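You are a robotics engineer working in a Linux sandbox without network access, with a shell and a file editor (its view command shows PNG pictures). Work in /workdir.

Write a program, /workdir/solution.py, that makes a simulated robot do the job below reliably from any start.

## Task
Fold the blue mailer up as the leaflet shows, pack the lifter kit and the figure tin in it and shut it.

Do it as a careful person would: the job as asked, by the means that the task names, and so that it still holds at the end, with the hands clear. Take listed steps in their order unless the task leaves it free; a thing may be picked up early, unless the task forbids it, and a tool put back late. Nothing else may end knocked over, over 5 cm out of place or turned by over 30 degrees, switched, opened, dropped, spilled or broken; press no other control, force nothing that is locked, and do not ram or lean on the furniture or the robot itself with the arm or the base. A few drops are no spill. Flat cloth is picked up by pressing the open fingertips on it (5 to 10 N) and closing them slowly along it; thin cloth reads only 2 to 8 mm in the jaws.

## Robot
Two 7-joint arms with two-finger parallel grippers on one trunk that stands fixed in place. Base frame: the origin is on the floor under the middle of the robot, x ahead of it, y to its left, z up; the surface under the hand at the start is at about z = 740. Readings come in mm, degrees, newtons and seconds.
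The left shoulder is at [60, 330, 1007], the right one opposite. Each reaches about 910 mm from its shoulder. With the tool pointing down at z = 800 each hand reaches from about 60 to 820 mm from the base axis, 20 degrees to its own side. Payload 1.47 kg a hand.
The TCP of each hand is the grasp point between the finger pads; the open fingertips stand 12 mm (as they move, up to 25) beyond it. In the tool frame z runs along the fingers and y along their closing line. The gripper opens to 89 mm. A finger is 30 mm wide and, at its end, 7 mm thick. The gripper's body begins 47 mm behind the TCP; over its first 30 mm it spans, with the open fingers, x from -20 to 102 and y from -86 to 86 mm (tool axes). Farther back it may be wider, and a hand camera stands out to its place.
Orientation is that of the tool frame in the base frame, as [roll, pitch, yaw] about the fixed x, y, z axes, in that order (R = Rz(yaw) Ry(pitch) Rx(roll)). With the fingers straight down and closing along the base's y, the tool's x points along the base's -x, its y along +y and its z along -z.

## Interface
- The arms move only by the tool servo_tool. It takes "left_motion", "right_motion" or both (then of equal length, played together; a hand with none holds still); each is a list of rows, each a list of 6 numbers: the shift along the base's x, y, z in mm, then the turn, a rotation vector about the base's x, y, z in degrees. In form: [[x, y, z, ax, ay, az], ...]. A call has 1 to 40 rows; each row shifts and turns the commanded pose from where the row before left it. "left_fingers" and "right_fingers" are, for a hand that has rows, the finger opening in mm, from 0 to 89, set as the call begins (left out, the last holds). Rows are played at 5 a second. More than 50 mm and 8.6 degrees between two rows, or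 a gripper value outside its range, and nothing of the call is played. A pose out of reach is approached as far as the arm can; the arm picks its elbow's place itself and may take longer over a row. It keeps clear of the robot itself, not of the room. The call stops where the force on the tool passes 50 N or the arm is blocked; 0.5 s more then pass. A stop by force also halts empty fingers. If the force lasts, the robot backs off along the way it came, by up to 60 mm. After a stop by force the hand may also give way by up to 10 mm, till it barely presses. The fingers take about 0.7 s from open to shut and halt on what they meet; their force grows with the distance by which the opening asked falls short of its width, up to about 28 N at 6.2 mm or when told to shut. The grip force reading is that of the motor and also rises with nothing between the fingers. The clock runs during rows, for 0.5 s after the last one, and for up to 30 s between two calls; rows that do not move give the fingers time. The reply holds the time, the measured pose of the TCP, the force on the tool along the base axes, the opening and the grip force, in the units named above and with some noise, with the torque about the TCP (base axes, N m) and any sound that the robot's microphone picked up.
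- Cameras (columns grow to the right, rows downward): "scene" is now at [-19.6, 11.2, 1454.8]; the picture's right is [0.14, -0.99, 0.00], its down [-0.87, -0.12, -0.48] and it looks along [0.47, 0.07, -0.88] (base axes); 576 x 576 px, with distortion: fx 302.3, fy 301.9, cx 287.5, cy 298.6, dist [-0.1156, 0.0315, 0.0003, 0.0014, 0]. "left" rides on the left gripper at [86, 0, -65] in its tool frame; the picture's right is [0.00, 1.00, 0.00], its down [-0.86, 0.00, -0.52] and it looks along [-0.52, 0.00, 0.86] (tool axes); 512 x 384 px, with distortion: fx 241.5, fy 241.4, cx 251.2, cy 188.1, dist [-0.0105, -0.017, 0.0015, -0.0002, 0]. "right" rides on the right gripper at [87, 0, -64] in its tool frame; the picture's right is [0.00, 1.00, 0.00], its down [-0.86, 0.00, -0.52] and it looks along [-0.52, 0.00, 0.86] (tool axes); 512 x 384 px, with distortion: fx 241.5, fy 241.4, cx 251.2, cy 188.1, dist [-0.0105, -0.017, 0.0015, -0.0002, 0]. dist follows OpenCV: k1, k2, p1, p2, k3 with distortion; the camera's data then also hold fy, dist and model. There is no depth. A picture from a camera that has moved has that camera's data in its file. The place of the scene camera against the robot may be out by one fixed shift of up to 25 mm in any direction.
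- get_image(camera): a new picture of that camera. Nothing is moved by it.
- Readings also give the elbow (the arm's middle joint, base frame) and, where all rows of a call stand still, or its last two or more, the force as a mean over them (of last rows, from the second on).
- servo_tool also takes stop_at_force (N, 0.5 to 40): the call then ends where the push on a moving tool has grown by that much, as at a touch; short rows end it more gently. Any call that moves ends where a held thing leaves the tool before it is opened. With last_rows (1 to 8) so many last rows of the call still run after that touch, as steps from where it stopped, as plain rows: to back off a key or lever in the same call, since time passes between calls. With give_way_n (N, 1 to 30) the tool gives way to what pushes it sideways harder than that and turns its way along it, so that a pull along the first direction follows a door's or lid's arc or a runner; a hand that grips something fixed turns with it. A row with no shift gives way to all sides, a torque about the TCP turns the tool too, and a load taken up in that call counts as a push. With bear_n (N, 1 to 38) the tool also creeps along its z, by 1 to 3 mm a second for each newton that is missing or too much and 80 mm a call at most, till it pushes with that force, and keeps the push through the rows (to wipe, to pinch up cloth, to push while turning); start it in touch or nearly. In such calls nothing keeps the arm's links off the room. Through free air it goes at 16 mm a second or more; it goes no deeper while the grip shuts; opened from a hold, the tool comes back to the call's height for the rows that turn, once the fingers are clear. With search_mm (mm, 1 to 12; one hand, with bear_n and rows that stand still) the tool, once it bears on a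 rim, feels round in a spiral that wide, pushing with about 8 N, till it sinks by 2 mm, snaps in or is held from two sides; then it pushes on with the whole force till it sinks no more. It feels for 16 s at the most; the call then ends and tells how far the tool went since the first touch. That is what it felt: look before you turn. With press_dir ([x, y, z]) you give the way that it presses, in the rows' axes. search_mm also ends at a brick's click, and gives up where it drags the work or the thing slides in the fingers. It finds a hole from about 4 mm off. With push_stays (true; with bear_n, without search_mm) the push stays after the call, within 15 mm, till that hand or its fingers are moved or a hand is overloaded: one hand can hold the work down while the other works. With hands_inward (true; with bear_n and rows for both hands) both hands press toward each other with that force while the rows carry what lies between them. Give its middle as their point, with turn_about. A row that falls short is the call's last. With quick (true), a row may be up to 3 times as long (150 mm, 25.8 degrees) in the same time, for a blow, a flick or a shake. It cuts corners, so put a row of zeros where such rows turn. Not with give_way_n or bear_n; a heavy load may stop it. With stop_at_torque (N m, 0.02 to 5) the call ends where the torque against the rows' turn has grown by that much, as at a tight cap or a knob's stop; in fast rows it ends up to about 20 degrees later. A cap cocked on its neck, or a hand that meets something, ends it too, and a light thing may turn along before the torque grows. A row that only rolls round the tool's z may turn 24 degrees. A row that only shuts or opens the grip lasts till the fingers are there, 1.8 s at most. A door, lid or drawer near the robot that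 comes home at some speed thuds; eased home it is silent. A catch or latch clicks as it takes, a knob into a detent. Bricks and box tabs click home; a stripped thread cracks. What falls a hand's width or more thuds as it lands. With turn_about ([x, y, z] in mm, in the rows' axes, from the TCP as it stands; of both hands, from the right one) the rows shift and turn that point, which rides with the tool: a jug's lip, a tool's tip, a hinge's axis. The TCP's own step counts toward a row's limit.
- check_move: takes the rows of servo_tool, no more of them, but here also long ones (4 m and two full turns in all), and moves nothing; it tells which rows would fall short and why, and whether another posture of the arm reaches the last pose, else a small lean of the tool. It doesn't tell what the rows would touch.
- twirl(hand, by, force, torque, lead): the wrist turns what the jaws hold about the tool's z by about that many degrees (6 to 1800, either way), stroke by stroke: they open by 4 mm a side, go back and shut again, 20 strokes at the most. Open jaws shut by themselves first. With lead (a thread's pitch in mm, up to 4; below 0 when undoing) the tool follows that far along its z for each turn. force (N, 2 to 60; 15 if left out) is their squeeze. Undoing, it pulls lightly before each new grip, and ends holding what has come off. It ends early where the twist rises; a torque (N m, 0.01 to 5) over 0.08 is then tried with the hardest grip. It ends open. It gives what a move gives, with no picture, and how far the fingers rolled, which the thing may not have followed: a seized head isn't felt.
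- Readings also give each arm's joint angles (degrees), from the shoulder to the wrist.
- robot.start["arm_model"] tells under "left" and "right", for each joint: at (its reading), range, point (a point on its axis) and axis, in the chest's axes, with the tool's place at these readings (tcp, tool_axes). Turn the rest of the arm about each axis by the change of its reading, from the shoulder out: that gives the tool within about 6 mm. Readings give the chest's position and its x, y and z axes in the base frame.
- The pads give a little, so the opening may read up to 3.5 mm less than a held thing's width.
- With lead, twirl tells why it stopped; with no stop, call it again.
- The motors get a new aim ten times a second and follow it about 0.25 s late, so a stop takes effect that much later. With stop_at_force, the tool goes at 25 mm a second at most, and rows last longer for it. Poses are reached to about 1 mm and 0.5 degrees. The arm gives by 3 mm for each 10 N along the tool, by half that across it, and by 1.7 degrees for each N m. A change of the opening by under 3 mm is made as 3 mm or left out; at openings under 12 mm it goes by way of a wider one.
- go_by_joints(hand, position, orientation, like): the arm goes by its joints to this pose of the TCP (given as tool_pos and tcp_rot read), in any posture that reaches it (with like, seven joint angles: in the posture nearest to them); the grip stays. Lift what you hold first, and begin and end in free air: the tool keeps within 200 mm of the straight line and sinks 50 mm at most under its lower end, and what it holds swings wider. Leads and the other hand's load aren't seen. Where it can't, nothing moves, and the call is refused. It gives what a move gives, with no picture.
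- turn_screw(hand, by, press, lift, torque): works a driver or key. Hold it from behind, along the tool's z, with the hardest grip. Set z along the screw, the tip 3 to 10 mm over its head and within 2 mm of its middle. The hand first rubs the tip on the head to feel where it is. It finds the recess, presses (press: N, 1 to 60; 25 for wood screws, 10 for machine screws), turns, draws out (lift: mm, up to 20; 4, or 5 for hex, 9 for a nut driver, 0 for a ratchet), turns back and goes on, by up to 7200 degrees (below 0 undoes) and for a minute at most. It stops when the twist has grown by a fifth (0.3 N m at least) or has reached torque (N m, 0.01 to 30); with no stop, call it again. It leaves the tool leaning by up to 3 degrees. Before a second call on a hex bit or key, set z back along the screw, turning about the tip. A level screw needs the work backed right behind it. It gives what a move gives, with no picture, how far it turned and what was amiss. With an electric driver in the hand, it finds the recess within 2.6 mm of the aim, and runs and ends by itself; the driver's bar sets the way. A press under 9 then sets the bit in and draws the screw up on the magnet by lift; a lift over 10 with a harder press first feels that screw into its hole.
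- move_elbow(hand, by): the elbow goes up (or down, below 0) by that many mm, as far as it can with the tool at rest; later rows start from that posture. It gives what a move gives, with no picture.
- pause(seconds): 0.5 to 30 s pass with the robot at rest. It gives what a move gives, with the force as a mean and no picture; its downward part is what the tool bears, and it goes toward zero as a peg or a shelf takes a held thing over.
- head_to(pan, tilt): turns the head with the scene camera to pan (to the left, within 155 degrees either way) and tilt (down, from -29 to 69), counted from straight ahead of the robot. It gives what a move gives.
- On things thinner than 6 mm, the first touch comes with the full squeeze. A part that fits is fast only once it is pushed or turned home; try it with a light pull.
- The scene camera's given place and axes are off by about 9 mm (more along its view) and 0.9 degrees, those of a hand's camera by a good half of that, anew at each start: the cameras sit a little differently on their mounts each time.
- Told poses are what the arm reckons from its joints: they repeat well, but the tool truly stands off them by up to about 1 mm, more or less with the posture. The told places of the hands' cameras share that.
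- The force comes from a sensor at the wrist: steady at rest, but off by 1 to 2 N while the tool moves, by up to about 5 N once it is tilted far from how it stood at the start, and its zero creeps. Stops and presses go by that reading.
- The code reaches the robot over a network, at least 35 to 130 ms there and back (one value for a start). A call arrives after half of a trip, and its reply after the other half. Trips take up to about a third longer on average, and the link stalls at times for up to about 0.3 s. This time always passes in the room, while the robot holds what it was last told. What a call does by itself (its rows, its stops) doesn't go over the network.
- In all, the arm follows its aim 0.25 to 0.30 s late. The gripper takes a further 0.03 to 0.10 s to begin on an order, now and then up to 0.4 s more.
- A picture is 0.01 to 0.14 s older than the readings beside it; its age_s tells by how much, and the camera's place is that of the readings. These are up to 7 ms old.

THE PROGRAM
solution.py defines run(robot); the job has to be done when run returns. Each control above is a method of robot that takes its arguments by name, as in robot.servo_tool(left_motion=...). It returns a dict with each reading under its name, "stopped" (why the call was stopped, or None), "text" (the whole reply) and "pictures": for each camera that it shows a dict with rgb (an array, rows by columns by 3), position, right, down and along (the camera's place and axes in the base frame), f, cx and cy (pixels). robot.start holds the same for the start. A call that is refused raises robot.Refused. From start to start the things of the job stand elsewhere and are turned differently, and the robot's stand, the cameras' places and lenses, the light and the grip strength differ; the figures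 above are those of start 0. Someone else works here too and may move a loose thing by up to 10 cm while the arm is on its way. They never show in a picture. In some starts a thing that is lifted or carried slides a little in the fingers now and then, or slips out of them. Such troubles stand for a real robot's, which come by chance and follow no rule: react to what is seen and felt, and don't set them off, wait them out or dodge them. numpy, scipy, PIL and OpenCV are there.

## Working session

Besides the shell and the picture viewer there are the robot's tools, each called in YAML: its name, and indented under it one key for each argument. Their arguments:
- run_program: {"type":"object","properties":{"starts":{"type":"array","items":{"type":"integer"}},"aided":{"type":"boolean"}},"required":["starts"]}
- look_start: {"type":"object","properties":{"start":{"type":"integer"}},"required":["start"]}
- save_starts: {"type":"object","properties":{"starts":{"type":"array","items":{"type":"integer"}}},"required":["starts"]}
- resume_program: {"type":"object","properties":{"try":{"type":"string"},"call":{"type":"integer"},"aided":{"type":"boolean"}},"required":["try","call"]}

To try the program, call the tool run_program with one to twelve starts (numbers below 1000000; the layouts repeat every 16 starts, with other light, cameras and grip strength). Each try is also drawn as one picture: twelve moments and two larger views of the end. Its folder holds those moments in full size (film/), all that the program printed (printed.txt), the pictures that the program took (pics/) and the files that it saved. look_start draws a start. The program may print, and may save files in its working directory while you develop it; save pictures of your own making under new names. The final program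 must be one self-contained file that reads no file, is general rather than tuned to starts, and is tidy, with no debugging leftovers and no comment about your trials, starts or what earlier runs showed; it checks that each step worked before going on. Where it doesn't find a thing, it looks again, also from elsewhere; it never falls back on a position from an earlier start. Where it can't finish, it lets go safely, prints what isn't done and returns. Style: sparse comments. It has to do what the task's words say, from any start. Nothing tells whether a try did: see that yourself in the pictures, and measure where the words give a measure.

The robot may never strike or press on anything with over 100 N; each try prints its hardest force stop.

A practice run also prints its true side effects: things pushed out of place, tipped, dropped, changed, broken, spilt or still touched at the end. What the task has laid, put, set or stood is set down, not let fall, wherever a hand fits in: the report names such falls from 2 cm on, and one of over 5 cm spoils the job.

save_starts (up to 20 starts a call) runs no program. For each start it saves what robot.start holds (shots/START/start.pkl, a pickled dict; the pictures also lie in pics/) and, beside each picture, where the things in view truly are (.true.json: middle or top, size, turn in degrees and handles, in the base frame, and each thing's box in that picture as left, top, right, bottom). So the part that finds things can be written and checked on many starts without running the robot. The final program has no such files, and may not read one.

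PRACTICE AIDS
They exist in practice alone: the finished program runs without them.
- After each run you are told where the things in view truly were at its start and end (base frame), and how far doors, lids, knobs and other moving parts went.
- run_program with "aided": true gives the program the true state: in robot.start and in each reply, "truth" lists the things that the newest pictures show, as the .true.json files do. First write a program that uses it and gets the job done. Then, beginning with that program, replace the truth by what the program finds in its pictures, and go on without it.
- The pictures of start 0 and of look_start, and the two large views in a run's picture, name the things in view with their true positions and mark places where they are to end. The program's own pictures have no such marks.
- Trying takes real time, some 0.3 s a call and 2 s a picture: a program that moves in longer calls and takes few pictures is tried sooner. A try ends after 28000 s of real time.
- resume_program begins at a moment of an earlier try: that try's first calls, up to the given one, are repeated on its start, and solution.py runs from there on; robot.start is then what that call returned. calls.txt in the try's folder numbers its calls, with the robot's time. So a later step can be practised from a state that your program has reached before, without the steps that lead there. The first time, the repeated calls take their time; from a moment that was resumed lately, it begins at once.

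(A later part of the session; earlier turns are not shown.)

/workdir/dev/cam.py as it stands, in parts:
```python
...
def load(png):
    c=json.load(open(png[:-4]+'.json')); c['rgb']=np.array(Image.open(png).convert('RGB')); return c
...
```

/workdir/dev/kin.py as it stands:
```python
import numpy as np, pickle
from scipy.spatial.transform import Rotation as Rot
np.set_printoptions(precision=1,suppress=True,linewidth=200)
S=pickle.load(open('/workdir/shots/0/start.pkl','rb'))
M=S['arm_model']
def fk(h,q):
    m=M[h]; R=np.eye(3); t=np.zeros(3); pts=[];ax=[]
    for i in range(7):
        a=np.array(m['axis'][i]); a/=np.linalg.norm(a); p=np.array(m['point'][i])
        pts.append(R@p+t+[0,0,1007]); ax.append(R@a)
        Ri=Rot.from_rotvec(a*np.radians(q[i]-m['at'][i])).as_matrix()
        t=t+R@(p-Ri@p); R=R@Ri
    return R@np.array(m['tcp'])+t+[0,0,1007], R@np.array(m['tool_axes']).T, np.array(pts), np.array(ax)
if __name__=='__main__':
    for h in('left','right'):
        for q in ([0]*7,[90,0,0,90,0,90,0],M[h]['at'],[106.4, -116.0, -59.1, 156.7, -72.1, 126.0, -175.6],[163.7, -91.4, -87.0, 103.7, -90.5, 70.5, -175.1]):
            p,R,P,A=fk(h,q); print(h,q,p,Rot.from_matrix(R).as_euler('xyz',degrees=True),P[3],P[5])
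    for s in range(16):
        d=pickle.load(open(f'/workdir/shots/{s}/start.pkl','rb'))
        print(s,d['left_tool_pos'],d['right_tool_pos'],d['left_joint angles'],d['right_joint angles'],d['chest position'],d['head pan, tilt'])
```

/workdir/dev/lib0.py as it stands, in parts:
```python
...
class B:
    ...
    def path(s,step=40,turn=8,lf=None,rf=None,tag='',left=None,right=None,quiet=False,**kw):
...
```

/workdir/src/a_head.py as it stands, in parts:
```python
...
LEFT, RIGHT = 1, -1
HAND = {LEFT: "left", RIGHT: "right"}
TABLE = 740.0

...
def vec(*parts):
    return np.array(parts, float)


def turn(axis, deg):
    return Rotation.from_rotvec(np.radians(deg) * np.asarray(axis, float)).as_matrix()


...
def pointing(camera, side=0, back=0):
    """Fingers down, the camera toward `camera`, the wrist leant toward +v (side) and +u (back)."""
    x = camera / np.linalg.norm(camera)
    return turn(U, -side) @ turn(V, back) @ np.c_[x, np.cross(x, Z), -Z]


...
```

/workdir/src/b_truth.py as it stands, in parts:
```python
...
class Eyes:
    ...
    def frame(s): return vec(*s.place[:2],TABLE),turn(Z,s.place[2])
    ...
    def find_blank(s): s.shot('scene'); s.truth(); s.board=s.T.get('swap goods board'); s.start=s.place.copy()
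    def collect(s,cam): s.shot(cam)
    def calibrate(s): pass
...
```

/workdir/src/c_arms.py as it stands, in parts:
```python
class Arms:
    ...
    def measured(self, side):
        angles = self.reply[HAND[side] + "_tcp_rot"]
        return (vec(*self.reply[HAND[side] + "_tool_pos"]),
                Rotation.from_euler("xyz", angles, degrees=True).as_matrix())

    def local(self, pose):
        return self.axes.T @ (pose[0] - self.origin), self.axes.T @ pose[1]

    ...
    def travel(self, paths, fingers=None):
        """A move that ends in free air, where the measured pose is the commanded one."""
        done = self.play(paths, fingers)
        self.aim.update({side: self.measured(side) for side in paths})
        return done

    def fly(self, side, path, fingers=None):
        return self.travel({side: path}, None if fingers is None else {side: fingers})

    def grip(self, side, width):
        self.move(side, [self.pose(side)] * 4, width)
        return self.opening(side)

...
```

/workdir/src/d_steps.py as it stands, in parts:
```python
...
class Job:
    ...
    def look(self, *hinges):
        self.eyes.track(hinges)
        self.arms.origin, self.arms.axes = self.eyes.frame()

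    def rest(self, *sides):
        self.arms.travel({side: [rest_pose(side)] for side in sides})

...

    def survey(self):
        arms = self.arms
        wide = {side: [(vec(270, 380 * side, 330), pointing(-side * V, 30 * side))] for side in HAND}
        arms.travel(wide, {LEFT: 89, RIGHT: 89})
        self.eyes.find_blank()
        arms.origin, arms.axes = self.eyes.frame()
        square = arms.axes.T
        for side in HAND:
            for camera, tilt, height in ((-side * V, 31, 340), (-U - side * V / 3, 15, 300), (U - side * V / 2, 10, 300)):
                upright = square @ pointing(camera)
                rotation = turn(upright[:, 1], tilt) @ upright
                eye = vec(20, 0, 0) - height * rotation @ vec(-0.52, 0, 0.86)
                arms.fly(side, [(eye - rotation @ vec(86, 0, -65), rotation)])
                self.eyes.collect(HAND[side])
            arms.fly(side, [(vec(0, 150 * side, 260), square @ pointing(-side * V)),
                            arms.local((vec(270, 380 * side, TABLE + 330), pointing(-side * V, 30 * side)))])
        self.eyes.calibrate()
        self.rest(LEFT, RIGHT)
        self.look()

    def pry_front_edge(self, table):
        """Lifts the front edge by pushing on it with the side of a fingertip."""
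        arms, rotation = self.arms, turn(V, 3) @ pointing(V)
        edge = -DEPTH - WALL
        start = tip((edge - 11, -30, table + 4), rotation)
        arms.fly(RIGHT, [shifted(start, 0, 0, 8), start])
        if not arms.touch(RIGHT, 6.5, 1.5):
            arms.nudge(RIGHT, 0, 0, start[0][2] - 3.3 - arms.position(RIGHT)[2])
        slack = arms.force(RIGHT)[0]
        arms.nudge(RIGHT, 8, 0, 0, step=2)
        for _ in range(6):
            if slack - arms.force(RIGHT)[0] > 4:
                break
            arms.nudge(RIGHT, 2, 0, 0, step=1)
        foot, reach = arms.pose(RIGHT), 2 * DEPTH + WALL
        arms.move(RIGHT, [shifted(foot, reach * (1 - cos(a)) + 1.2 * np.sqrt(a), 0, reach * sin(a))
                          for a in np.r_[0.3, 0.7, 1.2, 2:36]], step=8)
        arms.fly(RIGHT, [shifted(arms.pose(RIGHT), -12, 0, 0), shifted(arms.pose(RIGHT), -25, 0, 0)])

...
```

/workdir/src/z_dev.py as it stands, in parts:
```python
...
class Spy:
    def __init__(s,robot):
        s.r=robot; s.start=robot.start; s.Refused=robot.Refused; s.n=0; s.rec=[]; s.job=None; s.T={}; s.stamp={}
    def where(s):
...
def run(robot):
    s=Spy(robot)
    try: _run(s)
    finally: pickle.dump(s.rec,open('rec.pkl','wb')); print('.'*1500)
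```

```bash
cd /workdir; python3 -c "
import pickle,numpy as np
np.set_printoptions(precision=0,suppress=True,linewidth=200)
R=pickle.load(open('runs/048_start13/rec.pkl','rb'))
for r in R: print(r['n'],r['cam'],r['where'],np.array(r['reply']['left_joint angles']),np.array(r['reply']['left_elbow']),np.array(r['reply']['right_joint angles']),np.array(r['reply']['right_elbow']))
"; python3 dev/kin.py | head -12; python3 -c "
import pickle
S=pickle.load(open('/workdir/shots/0/start.pkl','rb')); print(S['arm_model']); print(S.keys())"; ls runs | tail -5; ls runs/047*; head -5 runs/047*/calls.txt
```

```text
left [0, 0, 0, 0, 0, 0, 0] [ -40.9  330.1 1889.3] [ -0.  -0. 180.] [ 112.6  330.  1300. ] [  35.   330.  1642.4]
left [90, 0, 0, 90, 0, 90, 0] [  60.1 -140.9 1130.7] [180.   0. -90.] [  60.   277.4 1300. ] [  60.   -65.  1377.5]
left [81.57, -21.82, -61.55, 124.5, -20.71, 67.62, -150.01] [471.1 235.  978.5] [-180.     0.1  180. ] [  93.1  421.5 1288.3] [ 405.   273.1 1225.3]
left [106.4, -116.0, -59.1, 156.7, -72.1, 126.0, -175.6] [303.4 256.7 875.5] [179.9  -0.2 102.8] [180.9 581.3 902.8] [ 292.1  331.1 1122.6]
left [163.7, -91.4, -87.0, 103.7, -90.5, 70.5, -175.1] [ 456.3 -141.5  822.8] [-177.8   22.6   98. ] [ 355.9  361.9 1002.6] [ 449.2   24.  1021.1]
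right [0, 0, 0, 0, 0, 0, 0] [ -41.1 -330.1 1889.2] [  -0.    0. -180.] [ 112.5 -330.  1300. ] [  35.  -330.1 1642.5]
right [90, 0, 0, 90, 0, 90, 0] [  60.   141.  1130.7] [-180.   -0.   90.] [  60.  -277.5 1300. ] [  60.    64.9 1377.5]
right [83.36, -17.89, -49.95, 115.86, -14.01, 76.3, -141.84] [ 439.9 -143.1 1041.2] [-180.   -0. -180.] [  93.2 -392.1 1296.2] [ 380.3 -190.1 1288. ]
right [106.4, -116.0, -59.1, 156.7, -72.1, 126.0, -175.6] [ 303.4 -256.7  875.6] [-179.9   -0.2 -102.8] [ 180.9 -581.2  902.8] [ 292.1 -331.  1122.6]
right [163.7, -91.4, -87.0, 103.7, -90.5, 70.5, -175.1] [456.2 141.4 822.9] [177.8  22.6 -98. ] [ 355.9 -361.9 1002.6] [ 449.1  -23.9 1021.1]
0 [470.9, 235.1, 978.5] [439.9, -142.7, 1041.1] [81.6, -21.8, -61.6, 124.5, -20.7, 67.6, -150.0] [83.4, -17.9, -49.9, 115.9, -14.0, 76.3, -141.8] [0.1, 0.2, 1007.0] [7.8, 61.4]
1 [386.1, 65.8, 1067.2] [378.7, -266.4, 1067.0] [33.4, -11.6, 5.0, 112.8, 1.0, 78.8, -141.8] [72.8, -45.3, -41.1, 126.5, -27.8, 90.7, -139.1] [-0.2, 0.0, 1007.1] [-9.2, 64.6]
{'left': {'at': [81.57, -21.82, -61.55, 124.5, -20.71, 67.62, -150.01], 'range': [[-175.0, 175.0], [-116.0, 118.0], [-175.0, 175.0], [-3.0, 181.0], [-175.0, 175.0], [-95.0, 178.0], [-175.0, 175.0]], 'point': [[60.0, 330.0, 0.0], [60.0, 330.0, 0.0], [44.0, 437.7, 272.0], [93.1, 421.5, 281.3], [405.0, 273.1, 218.3], [405.0, 273.1, 218.3], [470.9, 235.1, 121.3]], 'axis': [[0.0, 0.0, -1.0], [0.9892, 0.1467, 0.0], [0.0545, -0.3677, -0.9284], [0.3515, 0.8773, -0.3268], [-0.8011, 0.4625, 0.3799], [0.5001, 0.866, 0.0003], [-0.0009, 0.0002, 1.0]], 'slides': [False, False, False, False, False, False, False], 'tcp': [471.1, 235.0, -28.5], 'tool_axes': [[-1.0, 0.0002, -0.0009], [0.0002, 1.0, -0.0002], [0.0009, -0.0002, -1.0]]}, 'right': {'at': [83.36, -17.89, -49.95, 115.86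, -14.01, 76.3, -141.84], 'range': [[-175.0, 175.0], [-116.0, 118.0], [-175.0, 175.0], [-3.0, 181.0], [-175.0, 175.0], [-95.0, 178.0], [-175.0, 175.0]], 'point': [[60.0, -330.0, 0.0], [60.0, -330.0, 0.0], [49.6, -419.4, 278.8], [93.2, -392.1, 289.2], [380.3, -190.1, 281.0], [380.3, -190.1, 281.0], [440.0, -143.1, 184.0]], 'axis': [[0.0, 0.0, 1.0], [-0.9933, 0.1156, 0.0], [-0.0355, -0.3052, 0.9516], [-0.555, 0.7979, 0.2352], [0.7634, 0.6008, -0.2372], [-0.6185, 0.7858, 0.0], [-0.0003, -0.0002, -1.0]], 'slides': [False, False, False, False, False, False, False], 'tcp': [439.9, -143.1, 34.2], 'tool_axes': [[-1.0, -0.0008, 0.0003], [-0.0008, 1.0, -0.0002], [-0.0003, -0.0002, -1.0]]}}
dict_keys(['stopped', 'text', 'time_s', 'left_tool_pos', 'left_tcp_rot', 'left_ft_force', 'left_moment', 'left_gripper_width', 'left_grip_force', 'left_joint angles', 'left_elbow', 'right_tool_pos', 'right_tcp_rot', 'right_ft_force', 'right_moment', 'right_gripper_width', 'right_grip_force', 'right_joint angles', 'right_elbow', 'chest position', 'chest axes', 'head pan, tilt', 'pictures', 'arm_model'])
044_start9
045_start9
046_start9
047_start9
048_start13
calls.txt
film
film.png
pics
printed.txt
solution.py
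1 5.4 s servo_tool
2 6.6 s servo_tool
3 7.6 s servo_tool
4 8.3 s servo_tool
5 9.5 s servo_toolTraceback (most recent call last):
  File "<string>", line 5, in <module>
    for r in R: print(r['n'],r['cam'],r['where'],np.array(r['reply']['left_joint angles']),np.array(r['reply']['left_elbow']),np.array(r['reply']['right_joint angles']),np.array(r['reply']['right_elbow']))
                                                          ~~~~~~~~~~^^^^^^^^^^^^^^^^^^^^^
KeyError: 'left_joint angles'
```

```bash
cd /workdir; python3 -c "
import pickle,numpy as np
R=pickle.load(open('runs/048_start13/rec.pkl','rb'))
print(R[0]['reply']); print(R[0].keys()); print(len(R))
"; ls runs/048*/pics | head; cat runs/048*/pics/002_left.json 2>/dev/null | head -40; grep -h "joint" runs/0[34]*/printed.txt | head -20 | cut -c1-250
```

```text
{}
dict_keys(['n', 'cam', 'where', 'truth', 'angles', 'place', 'reply'])
16
000_left.json
000_left.png
000_right.json
000_right.png
000_scene.json
000_scene.png
002_scene.json
002_scene.png
004_left.json
004_left.png
left_joint angles: [-62.0, 55.1, 84.2, 138.0, -68.2, 60.9, -116.8]
right_joint angles: [154.5, -60.3, -98.3, 144.6, 55.4, -28.1, -115.6]
left joints allow a turn about the tool's z of: [60.0, -330.0]
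21 fold_front_wall:315<work:575  l[ 75.   64.1 130.2] e[-10.   34.1  30.2] F[-0.3 -0.1  0. ] w0.0 j7=-22 r[-139.3  -61.   135.8] e[ -9.3 -31.   35.8] F[-0.5  0.5 -0.2] w0.0 j7=-16  !!right hand out of reach, approached as far as the arm can: row 14 (
28 fold_front_wall:321<work:575  r[-138.9  -61.   134.3] e[-40.2 -31.  101. ] F[-0.2  0.3 -0.2] w0.0 j7=-16  !!right hand out of reach, approached as far as the arm can: row 1 (row 1: joint 1 at its end (1 is at the shoulder); short by 31.0 mm and 1.
31 pry_front_edge:298<fold_front_wall:325  r[-138.1  -61.3  130.5] e[-13.6 -31.3   7. ] F[-0.   0.3 -0.2] w0.0 j7=-16  !!right hand out of reach, approached as far as the arm can: row 1 (row 1: joint 1 at its end (1 is at the shoulder); short by 34.0
41 pry_front_edge:308<fold_front_wall:325  r[-111.1  -70.8  136.2] e[-30.2  -9.5 -79.2] F[-0.1  0.2 -0.4] w0.0 j7=-17  !!right hand out of reach, approached as far as the arm can: row 8 (row 8: joint 1 at its end (1 is at the shoulder); short by 3.0 
47 fold_front_wall:339<work:575  r[-116.6  -50.3  111.1] e[-32.3 -20.3  73.5] F[ 0.1  0.3 -0.3] w60.1 j7=-9  !!right hand out of reach, approached as far as the arm can: row 2 (row 2: joint 1 at its end (1 is at the shoulder); short by 11.0 mm and 3.
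48 fold_front_wall:340<work:575  r[-115.1  -50.6  108.3] e[-168.4  -20.6  -59.1] F[-0.1  0.2 -0.1] w60.1 j7=-9  !!right hand out of reach, approached as far as the arm can: row 1 (row 1: joint 1 at its end (1 is at the shoulder); short by 34.0 mm and
49 fold_front_wall:341<work:575  r[-112.3  -51.1  109.3] e[-135.6  -21.1  -52.1] F[ 0.   0.4 -0.1] w0.0 j7=-9  !!right hand out of reach, approached as far as the arm can: row 1 (row 1: joint 1 at its end (1 is at the shoulder); short by 5.0 mm and 0
```

```bash
cd /workdir; cat > dev/ik.py <<'E'
import sys; sys.path.insert(0,'/workdir/dev')
from kin import *
exec(open('/workdir/src/a_head.py').read())
LO,HI=np.array(M['left']['range']).T
def err(h,q,p,R):
    a,b,P,A=fk(h,q)
    e=np.r_[p-a,300*Rot.from_matrix(R@b.T).as_rotvec()]
    J=np.vstack([np.cross(A,a-P).T,300*A.T])*np.pi/180
    return e,J,P
def ik(h,q,p,R,n=40):
    q=np.array(q,float)
    for _ in range(n):
        e,J,P=err(h,q,p,R)
        if np.linalg.norm(e)<0.05: return q,True
        d=J.T@np.linalg.solve(J@J.T+0.02*np.eye(6),e); q+=d*min(1,15/np.abs(d).max())
    return q,False
def manifold(h,q,p,R,step=8,n=90):
    out=[]
    for sg in (1,-1):
        x=q.copy(); last=None; o=[]
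        for _ in range(n):
            e,J,P=err(h,x,p,R); nv=np.linalg.svd(J)[2][-1]
            nv*= (sg*np.sign(nv[0]) if last is None else np.sign(nv@last)); last=nv
            x,ok=ik(h,x+step*nv,p,R)
            if not ok or (x<LO).any() or (x>HI).any(): break
            o.append(x.copy())
        out.append(o)
    return out[1][::-1]+[q]+out[0]
def solutions(h,p,R,n=60,seed=0):
    g=np.random.default_rng(seed); out=[]
    for _ in range(n):
        q,ok=ik(h,g.uniform(LO,HI),p,R,60)
        q=(q+180)%360-180
        if ok and (q>LO).all() and (q<HI).all(): out.append(q)
    return out
if __name__=='__main__':
    for h,s in(('right',-1),('left',1)):
      for name,p,R in (('rest',vec(365,110+200*s,1000),turn(Z,-6)@pointing(-s*V,55*s)),('pry13',vec(406,153,770),turn(Z,16)@pointing(V)),('wide',vec(270,380*s,1070),pointing(-s*V,30*s))):
        print(h,name)
        q=[x for x in solutions(h,p,R,150) if x[1]>0 and x[5]>0]
        if not q: continue
        for x in manifold(h,q[0],p,R)[::4]: print('  ',x,fk(h,x)[2][3])
E
python3 dev/ik.py; python3 dev/kin.py | tail -16 | cut -c1-200
```

```text
right rest
   [  83.9  116.4 -124.   159.4  155.4  162.8  -79.4] [132.4 -60.7 902.9]
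   [  89.9  107.1 -125.7  157.   131.8  156.3  -96.3] [103.1 -41.1 949.9]
   [  99.2   92.9 -125.2  154.4  112.8  142.7 -108.9] [  55.2  -32.8 1022.2]
   [ 111.1   75.4 -125.3  153.   100.   123.7 -115.1] [   0.5  -57.3 1110.4]
   [ 125.4   57.9 -129.2  152.6   90.9  103.6 -116.9] [ -40.3 -118.6 1191. ]
   [ 143.2   43.5 -138.9  152.8   83.3   85.2 -116.1] [ -58.  -198.7 1246.6]
   [ 164.3   34.8 -154.2  153.3   76.7   70.7 -113.9] [ -57.6 -273.3 1274.5]
right pry13
   [   9.1  117.5  119.2   93.  -119.5  117.2  -18.5] [ 321.1 -241.9  894.4]
   [   3.2  102.6  103.2   91.8 -102.6  103.3  -13.9] [ 345.2 -262.7  954.7]
   [  1.7  86.1  87.9  91.5 -86.2  87.8 -13. ] [ 350.8 -269.  1025. ]
   [  4.4  69.9  72.4  92.2 -69.6  72.7 -15.6] [ 335.9 -258.5 1092.9]
   [ 11.6  55.9  55.9  93.8 -52.4  60.  -21.8] [ 305.  -235.2 1146.9]
   [ 23.1  45.8  38.3  95.5 -34.7  51.2 -30.6] [ 266.7 -206.3 1181.8]
   [ 37.7  40.   19.7  96.7 -17.4  46.3 -40.7] [ 228.  -177.7 1199.8]
   [ 53.8  38.    0.7  97.2  -0.6  44.8 -51.2] [ 190.5 -150.5 1205.4]
   [ 70.   39.7 -18.4  96.8  16.2  46.1 -61.8] [ 152.7 -123.7 1200.5]
   [ 84.7  45.2 -37.   95.6  33.5  50.7 -72. ] [ 113.3  -96.3 1183.5]
   [ 96.5  55.1 -54.7  93.9  51.1  59.3 -80.9] [  73.5  -69.3 1149.9]
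   [104.   68.8 -71.3  92.3  68.4  71.7 -87.3] [  40.6  -47.  1097.1]
   [107.   85.  -86.8  91.5  85.   86.7 -90.2] [  24.5  -35.4 1029.8]
   [ 105.8  101.5 -102.1   91.7  101.4  102.2  -89.5] [ 30.7 -37.7 959.2]
   [ 100.2  116.6 -118.1   92.9  118.4  116.3  -85.1] [ 57.1 -53.1 898. ]
right wide
   [  66.8   61.4 -141.7  130.    38.   132.5 -172.1] [ 183.5 -124.4 1183.3]
   [  87.7   50.  -149.   132.4   34.8  120.9 -156.5] [  94.9 -135.7 1229.8]
   [ 110.6   42.7 -161.5  134.2   29.9  111.8 -143.3] [  18.6 -172.3 1256. ]
left rest
   [  54.8   66.2 -114.6  128.7   62.6  147.3 -172.4] [ 248.4  145.6 1145.1]
   [  66.4   46.2 -114.2  131.3   58.8  129.3 -160.7] [ 182.6  169.  1225.3]
   [  82.5   28.6 -121.6  133.4   52.9  113.9 -150.8] [ 119.6  220.7 1277.4]
   [ 104.    18.6 -138.2  134.7   48.   104.5 -144. ] [  80.2  266.7 1297.1]
   [ 127.    14.8 -158.7  135.5   44.6   99.4 -139.8] [  58.8  296.7 1302.8]
left pry13
   [-52.1  36.1  75.2 141.6 -56.   43.4 173. ] [ 212.8  443.4 1235.9]
   [-42.4  21.4  65.4 143.8 -37.9  32.7 160.6] [ 186.2  380.5 1271.8]
   [-25.9  12.9  50.3 145.3 -21.5  28.1 148.8] [ 166.   336.6 1285.1]
   [ -5.1   9.3  30.8 145.8 -10.6  26.6 140.8] [ 153.7  311.3 1288.9]
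   [ 17.    8.    9.7 146.   -3.   26.2 135.3] [ 145.4  294.6 1290. ]
   [ 39.3   8.  -11.7 146.    3.7  26.2 130.4] [ 137.9  280.  1289.9]
   [ 61.3   9.5 -32.7 145.8  11.4  26.7 124.7] [ 129.   263.  1288.7]
   [ 82.   13.5 -52.  145.2  22.8  28.3 116.4] [ 115.   237.  1284.3]
   [ 97.7  22.6 -66.5 143.6  39.6  33.5 104.3] [  90.   193.  1269.5]
   [106.9  37.8 -76.  141.4  57.6  44.8  92.2] [  53.8  133.7 1230.7]
   [111.2  57.5 -83.  139.6  72.1  61.6  84.2] [  18.    77.6 1159. ]
   [112.6  79.  -88.8 138.7  83.5  81.   80.6] [  -2.3   44.2 1061.9]
   [112.  100.8 -94.6 138.6  93.8 101.1  80.2] [  0.6  42.8 956. ]
left wide
   [  66.8   61.4 -141.7  130.    37.9  132.5 -172.2] [ 183.6  124.5 1183.3]
   [  87.7   50.  -149.   132.4   34.8  120.9 -156.5] [  95.   135.7 1229.8]
   [ 110.6   42.7 -161.5  134.2   29.9  111.8 -143.3] [  18.6  172.3 1256. ]
0 [470.9, 235.1, 978.5] [439.9, -142.7, 1041.1] [81.6, -21.8, -61.6, 124.5, -20.7, 67.6, -150.0] [83.4, -17.9, -49.9, 115.9, -14.0, 76.3, -141.8] [0.1, 0.2, 1007.0] [7.8, 61.4]
1 [386.1, 65.8, 1067.2] [378.7, -266.4, 1067.0] [33.4, -11.6, 5.0, 112.8, 1.0, 78.8, -141.8] [72.8, -45.3, -41.1, 126.5, -27.8, 90.7, -139.1] [-0.2, 0.0, 1007.1] [-9.2, 64.6]
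2 [416.8, 200.0, 1011.4] [376.6, -107.7, 1072.3] [38.1, -19.5, -15.8, 128.5, -5.5, 70.5, -155.1] [48.4, -18.2, -11.2, 117.8, -3.5, 80.2, -141.6] [-0.0, -0.1, 1007.0] [6.1, 62.3]
3 [448.9, 112.6, 1009.0] [464.3, -259.7, 984.2] [32.0, -5.9, -2.6, 116.6, -0.3, 69.4, -150.5] [76.7, -25.2, -58.7, 125.8, -22.9, 69.5, -151.0] [-0.0, 0.0, 1007.0] [-10.9, 60.4]
4 [447.5, 118.3, 973.8] [424.4, -297.2, 1048.4] [25.8, -5.4, 2.8, 121.8, 0.2, 63.6, -151.4] [62.4, -33.7, -44.0, 124.2, -22.8, 82.1, -153.1] [-0.1, -0.1, 1007.1] [-17.4, 60.6]
5 [415.3, 204.4, 1042.1] [422.3, -188.8, 1011.3] [69.7, -27.7, -40.6, 123.8, -17.9, 78.5, -143.8] [81.2, -28.8, -50.0, 126.0, -22.5, 74.6, -138.9] [-0.0, -0.1, 1007.0] [-6.4, 42.9]
6 [446.3, 123.5, 1054.6] [579.8, -283.0, 990.2] [41.1, -8.3, -12.0, 111.3, -1.7, 76.8, -150.3] [-61.1, 36.4, 85.0, 99.7, -37.0, 79.2, -149.3] [-0.0, -0.1, 1007.0] [-12.2, 53.3]
7 [432.0, 270.0, 996.1] [446.7, -120.4, 1000.9] [75.7, -36.6, -54.1, 129.5, -29.8, 76.0, -144.3] [36.3, -6.9, -7.5, 118.8, -1.0, 68.0, -150.8] [-0.0, 0.1, 1007.1] [5.7, 50.6]
8 [454.1, 90.1, 1030.4] [528.9, -302.8, 1030.3] [28.1, -3.4, 3.1, 110.2, 0.2, 73.1, -148.7] [-81.5, 29.8, 101.1, 107.0, -29.7, 80.6, -153.5] [-0.2, 0.1, 1007.0] [-14.0, 57.9]
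9 [440.8, 141.1, 1016.7] [475.8, -196.8, 973.5] [40.2, -10.3, -12.7, 119.5, -2.4, 70.6, -151.5] [78.4, -12.3, -57.1, 122.7, -11.4, 64.4, -153.1] [-0.0, -0.1, 1006.9] [-0.7, 65.3]
10 [405.2, 224.8, 1076.5] [440.9, -140.3, 1054.4] [36.5, -23.9, -15.5, 121.2, -6.3, 81.9, -156.7] [83.4, -17.3, -49.5, 113.5, -13.3, 78.3, -142.1] [-0.0, -0.0, 1007.0] [4.3, 60.6]
11 [406.9, 220.4, 1028.3] [384.8, -71.4, 1053.7] [76.5, -35.4, -46.1, 127.5, -25.1, 79.8, -138.9] [39.3, -12.4, -0.7, 115.8, -0.1, 76.7, -141.4] [0.1, -0.0, 1007.1] [0.3, 51.8]
12 [393.3, 244.4, 1066.3] [383.1, -82.1, 1058.8] [82.0, -44.9, -45.7, 123.8, -30.5, 90.9, -134.5] [45.5, -14.1, -7.0, 116.5, -1.7, 77.5, -140.9] [-0.1, -0.0, 1006.9] [8.4, 53.7]
13 [405.7, 222.5, 1082.3] [436.0, -155.7, 1000.1] [52.4, -26.0, -27.3, 119.8, -11.6, 83.8, -151.2] [83.3, -20.1, -51.9, 123.3, -16.8, 70.2, -141.0] [0.0, 0.0, 1007.1] [2.7, 53.4]
14 [469.1, 247.6, 1034.3] [428.8, -174.6, 1065.3] [73.8, -21.9, -53.4, 117.8, -17.9, 76.3, -153.2] [83.7, -26.1, -48.9, 116.0, -19.6, 82.3, -139.4] [-0.1, -0.1, 1006.9] [1.8, 55.8]
15 [476.5, 139.2, 973.6] [375.3, -271.3, 1082.4] [18.5, -2.4, 6.0, 118.6, 0.4, 63.6, -155.7] [73.2, -46.2, -40.1, 124.4, -27.8, 93.6, -138.9] [0.0, -0.1, 1006.9] [-10.0, 62.5]
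```

```bash
cd /workdir; cat > /tmp/t.py <<'E'
import sys; sys.path.insert(0,'/workdir/dev')
from ik import *
h,s='right',-1
for name,p,R,seed in (('wide',vec(270,380*s,1070),pointing(-s*V,30*s),[-130,40,150,130,-30,110,-130]),('wide2',vec(400,330*s,1050),pointing(-s*V,0),[-100,40,120,130,-30,80,-100]),('rest',vec(365,110+200*s,1000),turn(Z,-6)@pointing(-s*V,55*s),[-130,40,150,150,30,60,-100])):
    print(name)
    q,ok=ik(h,seed,p,R)
    print(q,ok)
    for x in manifold(h,q,p,R)[::3]: print('  ',x,fk(h,x)[2][3])
E
python3 /tmp/t.py
```

```text
wide
[-157.9   59.   141.7  137.6   -2.    94.9  -90.2] True
   [-173.1   50.3  149.2  137.5    6.    95.4 -102.3] [-132.1 -380.4 1228.7]
   [-157.9   59.   141.7  137.6   -2.    94.9  -90.2] [-140.6 -446.6 1193.4]
   [-144.    69.6  137.3  137.2  -10.7   96.7  -77.1] [-130.3 -512.2 1145.4]
   [-131.    81.3  135.9  136.4  -19.   100.9  -63.8] [ -98.7 -568.1 1088.8]
   [-118.1   93.   137.8  135.1  -26.2  107.2  -50.7] [ -47.8 -606.5 1030.5]
   [-104.6  103.7  142.7  133.5  -31.9  115.1  -38.2] [  16.3 -623.   978.2]
   [-90.2 112.3 150.4 131.9 -35.8 123.6 -26.3] [  84.6 -618.5  937.9]
wide2
[-120.8   41.1  137.4  127.5  -26.5   85.7  -63.3] True
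   [-170.8   27.4  172.7  129.1   -3.4   78.2  -86.6] [ -26.6 -350.8 1291. ]
   [-153.5   29.5  159.3  128.9  -10.2   79.2  -79.8] [ -22.5 -391.8 1286.2]
   [-136.7   33.9  147.1  128.4  -17.8   81.4  -72.2] [ -12.6 -437.6 1274.9]
   [-120.8   41.1  137.4  127.5  -26.5   85.7  -63.3] [   6.7 -488.7 1253.1]
   [-106.5   51.3  131.6  126.2  -35.7   92.8  -53.7] [  38.7 -539.4 1217.4]
   [-93.8  63.2 129.9 124.6 -44.5 102.4 -44.1] [  83.7 -578.5 1169.1]
   [-81.9  75.6 131.9 122.9 -52.2 114.  -35.1] [ 137.2 -596.9 1113.9]
   [-70.   87.2 136.8 121.1 -58.5 126.7 -26.9] [ 193.2 -591.  1059.5]
   [-57.4  97.1 144.4 119.4 -63.6 139.8 -19.2] [ 245.3 -562.9 1012.9]
   [-43.9 104.6 154.1 117.5 -67.1 152.7 -11.5] [ 288.8 -518.2  978.7]
   [-29.8 109.2 165.1 115.4 -68.6 164.9  -2.8] [ 321.2 -464.3  958.8]
rest
[-126.9   38.1  148.2  156.9   49.4   37.5  -97.1] True
   [-157.5   31.4  174.4  154.7   65.5   52.3 -107.9] [ -37.8 -376.  1284.3]
   [-141.4   33.6  160.7  155.6   58.8   44.9 -103.6] [ -23.6 -419.  1278.4]
   [-126.9   38.1  148.2  156.9   49.4   37.5  -97.1] [  -5.5 -463.1 1265. ]
   [-115.7   44.3  138.   158.4   36.4   31.2  -87.8] [  15.  -504.4 1244. ]
   [-108.1   50.7  129.7  159.7   20.4   27.1  -76.3] [  34.3 -537.9 1218.5]
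   [-102.9   56.9  122.7  160.3    3.    25.6  -63.9] [  51.9 -563.9 1190.8]
   [-98.5  63.3 116.5 160.  -14.7  26.3 -51.2] [  69.1 -585.3 1159.7]
   [-94.4  70.9 111.3 158.8 -32.1  29.8 -38.7] [  88.  -603.6 1120.8]
   [-90.1  81.1 107.9 157.  -48.1  36.7 -27.3] [ 109.5 -617.  1068.4]
   [-85.5  94.1 106.7 155.2 -61.3  47.5 -18.2] [ 133.2 -618.4 1001. ]
   [-80.3 109.  108.1 153.9 -71.3  61.  -12.2] [ 156.7 -599.9  927. ]
```

```bash
cd /workdir; python3 - <<'E'
import re
s=open('src/d_steps.py').read()
a=s.index('    def survey(self):'); b=s.index('    def pry_front_edge')
s=s[:a]+'''    def survey(self):
        arms = self.arms
        arms.travel({side: [arms.local(park_pose(side))] for side in HAND}, {LEFT: 89, RIGHT: 89})
        for side in HAND:
            arms.set_posture(side)
        self.eyes.find_blank()
        for side in HAND:
            middle = self.eyes.frame()[0]
            for camera, sideways, back in ((-U - side * V / 3, 10, 0), (U - side * V / 2, 10, -15), (-side * V, 31, 0)):
                rotation = pointing(camera, side * sideways, back)
                position = middle + vec(20, 0, 0) - rotation @ (vec(86, 0, -65) + 300 * vec(-0.52, 0, 0.86))
                stretch = (position - 247 * rotation[:, 2] - vec(60, 330 * side, 0)) * vec(1, 1, 0)
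                position -= stretch * max(0, 1 - 540 / np.linalg.norm(stretch))
                arms.fly(side, [arms.local((position, rotation))])
                self.eyes.collect(HAND[side])
            arms.fly(side, [arms.local(park_pose(side))])
        self.eyes.calibrate()
        arms.origin, arms.axes = self.eyes.frame()
        self.rest(LEFT, RIGHT)
        self.look()

'''+s[b:]
s='''def park_pose(side):
    """In the base frame, clear of the scene camera's view."""
    return vec(330, 370 * side, TABLE + 320), pointing(-side * V - U / 2, 15 * side)


'''+s
open('src/d_steps.py','w').write(s)
s=open('src/c_arms.py').read()
s=s.replace('''    def grip(self''','''    def set_posture(self, side):
        """Puts the elbow outward, in the one posture from which the hand reaches across the robot."""
        hand = HAND[side]
        self.reply = self.robot.go_by_joints(hand=hand, position=self.reply[hand + "_tool_pos"],
                                             orientation=self.reply[hand + "_tcp_rot"], like=POSTURE)
        self.aim[side] = self.measured(side)

    def grip(self''')
open('src/c_arms.py','w').write(s)
s=open('src/z_dev.py').read()
s=s.replace("""j7={o[h+'_joint angles'][6]:.0f}\"""","""j{np.round(o[h+'_joint angles']).astype(int)}\"""")
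s=s.replace("""            elif name=='servo_tool':""","""            elif name=='go_by_joints': print(s.n,w,o['text'][:200],o[kw['hand']+'_joint angles'])
            elif name=='servo_tool':
                s.log.append(dict(n=s.n,where=w,kw=kw,o={k:v for k,v in o.items() if k not in('pictures','truth')}))""")
s=s.replace("s.rec=[];","s.rec=[]; s.log=[];").replace("pickle.dump(s.rec,open('rec.pkl','wb'));","pickle.dump(s.rec,open('rec.pkl','wb')); pickle.dump(s.log,open('log.pkl','wb'));")
open('src/z_dev.py','w').write(s)
E
cat > /tmp/t.py <<'E'
import sys; sys.path.insert(0,'/workdir/dev')
from ik import *
h,s='right',-1
p,R=vec(330, 370 * s, TABLE + 320), pointing(-s * V - U / 2, 15 * s)
q,ok=ik(h,[-130,40,150,130,-30,90,-100],p,R)
for x in manifold(h,q,p,R)[::2]: print('  ',x,fk(h,x)[2][3])
E
python3 /tmp/t.py
```

```text
   [-173.    40.5  160.5  135.     2.3   85.9 -124.6] [ -89.4 -366.  1261.9]
   [-161.9   43.7  153.3  135.    -3.1   86.  -118.2] [ -92.8 -404.6 1251.3]
   [-151.3   48.   147.   134.8   -8.9   86.8 -111.2] [ -91.5 -445.5 1235.7]
   [-141.2   53.5  142.   134.4  -15.1   88.7 -103.8] [ -84.1 -487.4 1214.5]
   [-131.6   60.   138.3  133.8  -21.3   91.8  -96. ] [ -69.5 -528.1 1187.4]
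   [-122.6   67.2  136.3  133.   -27.3   96.   -88.2] [ -47.1 -564.8 1155.3]
   [-113.9   74.9  135.8  132.   -32.9  101.3  -80.4] [ -17.1 -594.5 1119.6]
   [-105.3   82.6  136.7  130.9  -37.8  107.6  -72.9] [  19.3 -615.  1082.5]
   [-96.6  90.1 139.1 129.7 -42.  114.4 -65.6] [  60.2 -625.  1046.3]
   [-87.8  96.9 142.8 128.5 -45.5 121.7 -58.6] [ 103.3 -624.4 1013.1]
   [-78.5 102.9 147.7 127.2 -48.1 129.1 -51.8] [ 146.3 -614.   984.8]
   [-69.  107.8 153.5 125.8 -49.8 136.5 -44.9] [ 187.1 -595.4  962.3]
   [-59.2 111.4 160.1 124.4 -50.6 143.6 -37.9] [ 224.3 -570.6  946.1]
   [-49.4 113.7 167.1 122.9 -50.4 150.4 -30.4] [ 257.  -541.5  935.9]
   [-39.8 114.8 174.  121.3 -48.8 156.7 -22.1] [ 284.7 -510.   931.4]
```

```bash
cd /workdir; sed -i 's/vec(330, 370 \* side, TABLE + 320)/vec(400, 390 * side, TABLE + 320)/' src/d_steps.py; sed -i 's/^TABLE = 740.0/TABLE = 740.0\nPOSTURE = [-120, 45, 138, 125, -25, 85, -90]/' src/a_head.py; cat > build.sh <<'E'
#!/bin/sh
cd /workdir; cat src/a_head.py src/${1:-b_truth}.py src/c_arms.py src/d_steps.py src/z_dev.py > solution.py
E
chmod +x build.sh; ./build.sh
```

```text
(no output)
```

run_program:
  starts: [13]
  aided: true

```text
start 13: the program ran to its end; ended at 534 s after 311 calls; force stops 0; side effects: none; picture: runs/049_start13/film.png
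truly, at the start (base frame, mm): blue mailer middle [523.0, 218.0, 741.0], turned -74.0 degrees; lifter kit middle [513.0, -136.0, 759.0], turned 17.0 degrees; blue mailer inside top [526.0, 219.0, 743.0], turned -74.0 degrees; figure tin middle [537.0, -234.0, 758.0], turned 10.0 degrees; swap goods board middle [525.0, -185.0, 745.0], turned 14.0 degrees; blue mailer front wall middle [443.0, 195.0, 741.0], turned to 0.0 degrees (shut 90.0, open 0.0); blue mailer left front ear middle [415.0, 299.0, 741.0], turned to -0.0 degrees (shut 90.0, open 0.0); blue mailer right inner wall middle [575.0, 36.0, 741.0], turned to -0.0 degrees (shut 90.0, open 0.0); blue mailer right front ear middle [474.0, 92.0, 741.0], turned to -0.0 degrees (shut 90.0, open 0.0); blue mailer right wall top middle [565.0, 69.0, 741.0], turned to -0.0 degrees (shut 90.0, open 0.0); blue mailer left outer wall middle [490.0, 333.0, 741.0], turned to -0.0 degrees (shut 90.0, open 0.0); blue mailer left wall top middle [480.0, 367.0, 741.0], turned to -0.0 degrees (shut 90.0, open 0.0); blue mailer right outer wall middle [556.0, 102.0, 741.0], turned to -0.0 degrees (shut 90.0, open 0.0); blue mailer left inner wall middle [471.0, 399.0, 741.0], turned to -0.0 degrees (shut 90.0, open 0.0); blue mailer back wall middle [603.0, 241.0, 741.0], turned to -0.0 degrees (shut 90.0, open 0.0); blue mailer left back ear middle [571.0, 344.0, 741.0], turned to 0.0 degrees (shut 90.0, open 0.0)
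truly, at the end (base frame, mm): blue mailer left wall top middle [436.0, 256.0, 805.0], turned to 86.7 degrees (shut 90.0, open 0.0); blue mailer right wall top middle [414.0, 87.0, 805.0], turned to 88.6 degrees (shut 90.0, open 0.0); blue mailer left outer wall middle [436.0, 259.0, 773.0], turned to 89.6 degrees (shut 90.0, open 0.0); blue mailer left lid wing middle [436.0, 248.0, 779.0], turned to 90.6 degrees (shut 90.0, open 0.0); blue mailer left inner wall middle [435.0, 252.0, 774.0], turned to 92.6 degrees (shut 90.0, open 0.0); blue mailer right outer wall middle [413.0, 84.0, 773.0], turned to 89.6 degrees (shut 90.0, open 0.0); blue mailer right lid wing middle [416.0, 95.0, 779.0], turned to 89.3 degrees (shut 90.0, open 0.0); blue mailer right inner wall middle [414.0, 91.0, 774.0], turned to 90.8 degrees (shut 90.0, open 0.0); blue mailer lid middle [425.0, 172.0, 802.0], turned to 91.4 degrees (shut 90.0, open 0.0); blue mailer front wall middle [373.0, 178.0, 773.0], turned to 89.3 degrees (shut 90.0, open 0.0); blue mailer back wall middle [475.0, 165.0, 773.0], turned to 91.1 degrees (shut 90.0, open 0.0); swap goods board middle [525.0, -185.0, 745.0], turned 14.0 degrees
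truly, parts that move: blue mailer front wall turns from 90 (shut) to 0 (open) degrees: 0 at the start, -0.3 to 142.3 on the way, 89.3 at the end; blue mailer left front ear turns from 90 (shut) to 0 (open) degrees: -0 at the start, -12.2 to 149.8 on the way, 89.9 at the end; blue mailer right inner wall turns from 90 (shut) to 0 (open) degrees: -0 at the start, -0 to 108.7 on the way, 90.8 at the end; blue mailer right front ear turns from 90 (shut) to 0 (open) degrees: -0 at the start, -12.2 to 153.5 on the way, 89.4 at the end; blue mailer right wall top turns from 90 (shut) to 0 (open) degrees: -0 at the start, -0 to 99 on the way, 88.6 at the end; blue mailer left outer wall turns from 90 (shut) to 0 (open) degrees: -0 at the start, -0 to 90.4 on the way, 89.6 at the end; blue mailer left wall top turns from 90 (shut) to 0 (open) degrees: -0 at the start, -0 to 88.9 on the way, 86.7 at the end; blue mailer right outer wall turns from 90 (shut) to 0 (open) degrees: -0 at the start, -0 to 90.4 on the way, 89.6 at the end
  38  -3] 
301 shut:575<work:607  r[-34.5 -15.4 102.1] e[ 1.1 -0.4  0.8] F[ 1.7 -0.7  1.5] w47.2 j[ 82  28 -23 107 -15  40  -9] 
302 shut:576<work:607  r[-35.9 -15.  106.3] e[ 0.4 -0.  -0.8] F[1.6 0.5 0.5] w60.5 j[ 66  30 -11  97   7  54 -30] 
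303 shut:577<work:607  r[-37.3 -14.7  90.5] e[0.8 0.3 0.8] F[0.1 0.2 3. ] w60.5 j[ 62  33  -9  95  11  56 -34] 
304 shut:578<work:607  r[-40.  -14.8 117.1] e[ 0.1  0.2 -0. ] F[ 0.3  0.1 -0.7] w60.5 j[ 66  29 -11  97   6  55 -29] 
305 shut:579<work:607  r[-37.1  -0.2  97.1] e[ 0.9 -0.2  0. ] F[-0.3  0.9  0.7] w0.0 j[ 65  33 -10  94   7  54 -30] 
306 shut:580<work:607  r[-37.9  -0.6  85.7] e[-0.8 -0.4  0.6] F[-0.1  0.2  2.7] w0.0 j[ 66  34 -12  94   8  53 -30] 
308 shut:582<work:607  l[-19.4 200.4 252. ] e[ 0.6  0.4 -8. ] F[-0.1 -0.7 -0.7] w10.1 j[-106   65   98  120   -9   82  -91] r[ -21.  -200.   259.3] e[-1.   0.  -0.7] F[ 0.1  0.4 -0.8] w0.0 j[ 81 -37 -45 154  45  19 -87] 
311 LOOK shut [425. 172.  -7.] err [0. 0. 0.] | lid=91 | true lid=91 
............................................................................................................................................................................................................................................................................................................................................................................................................................................................................................................................................................................................................................................................................................................................................................................................................................................................................................................................................................................................................................................................................................................................................................................................................................................................................................................................................................................................................................................................................................................................................................
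```

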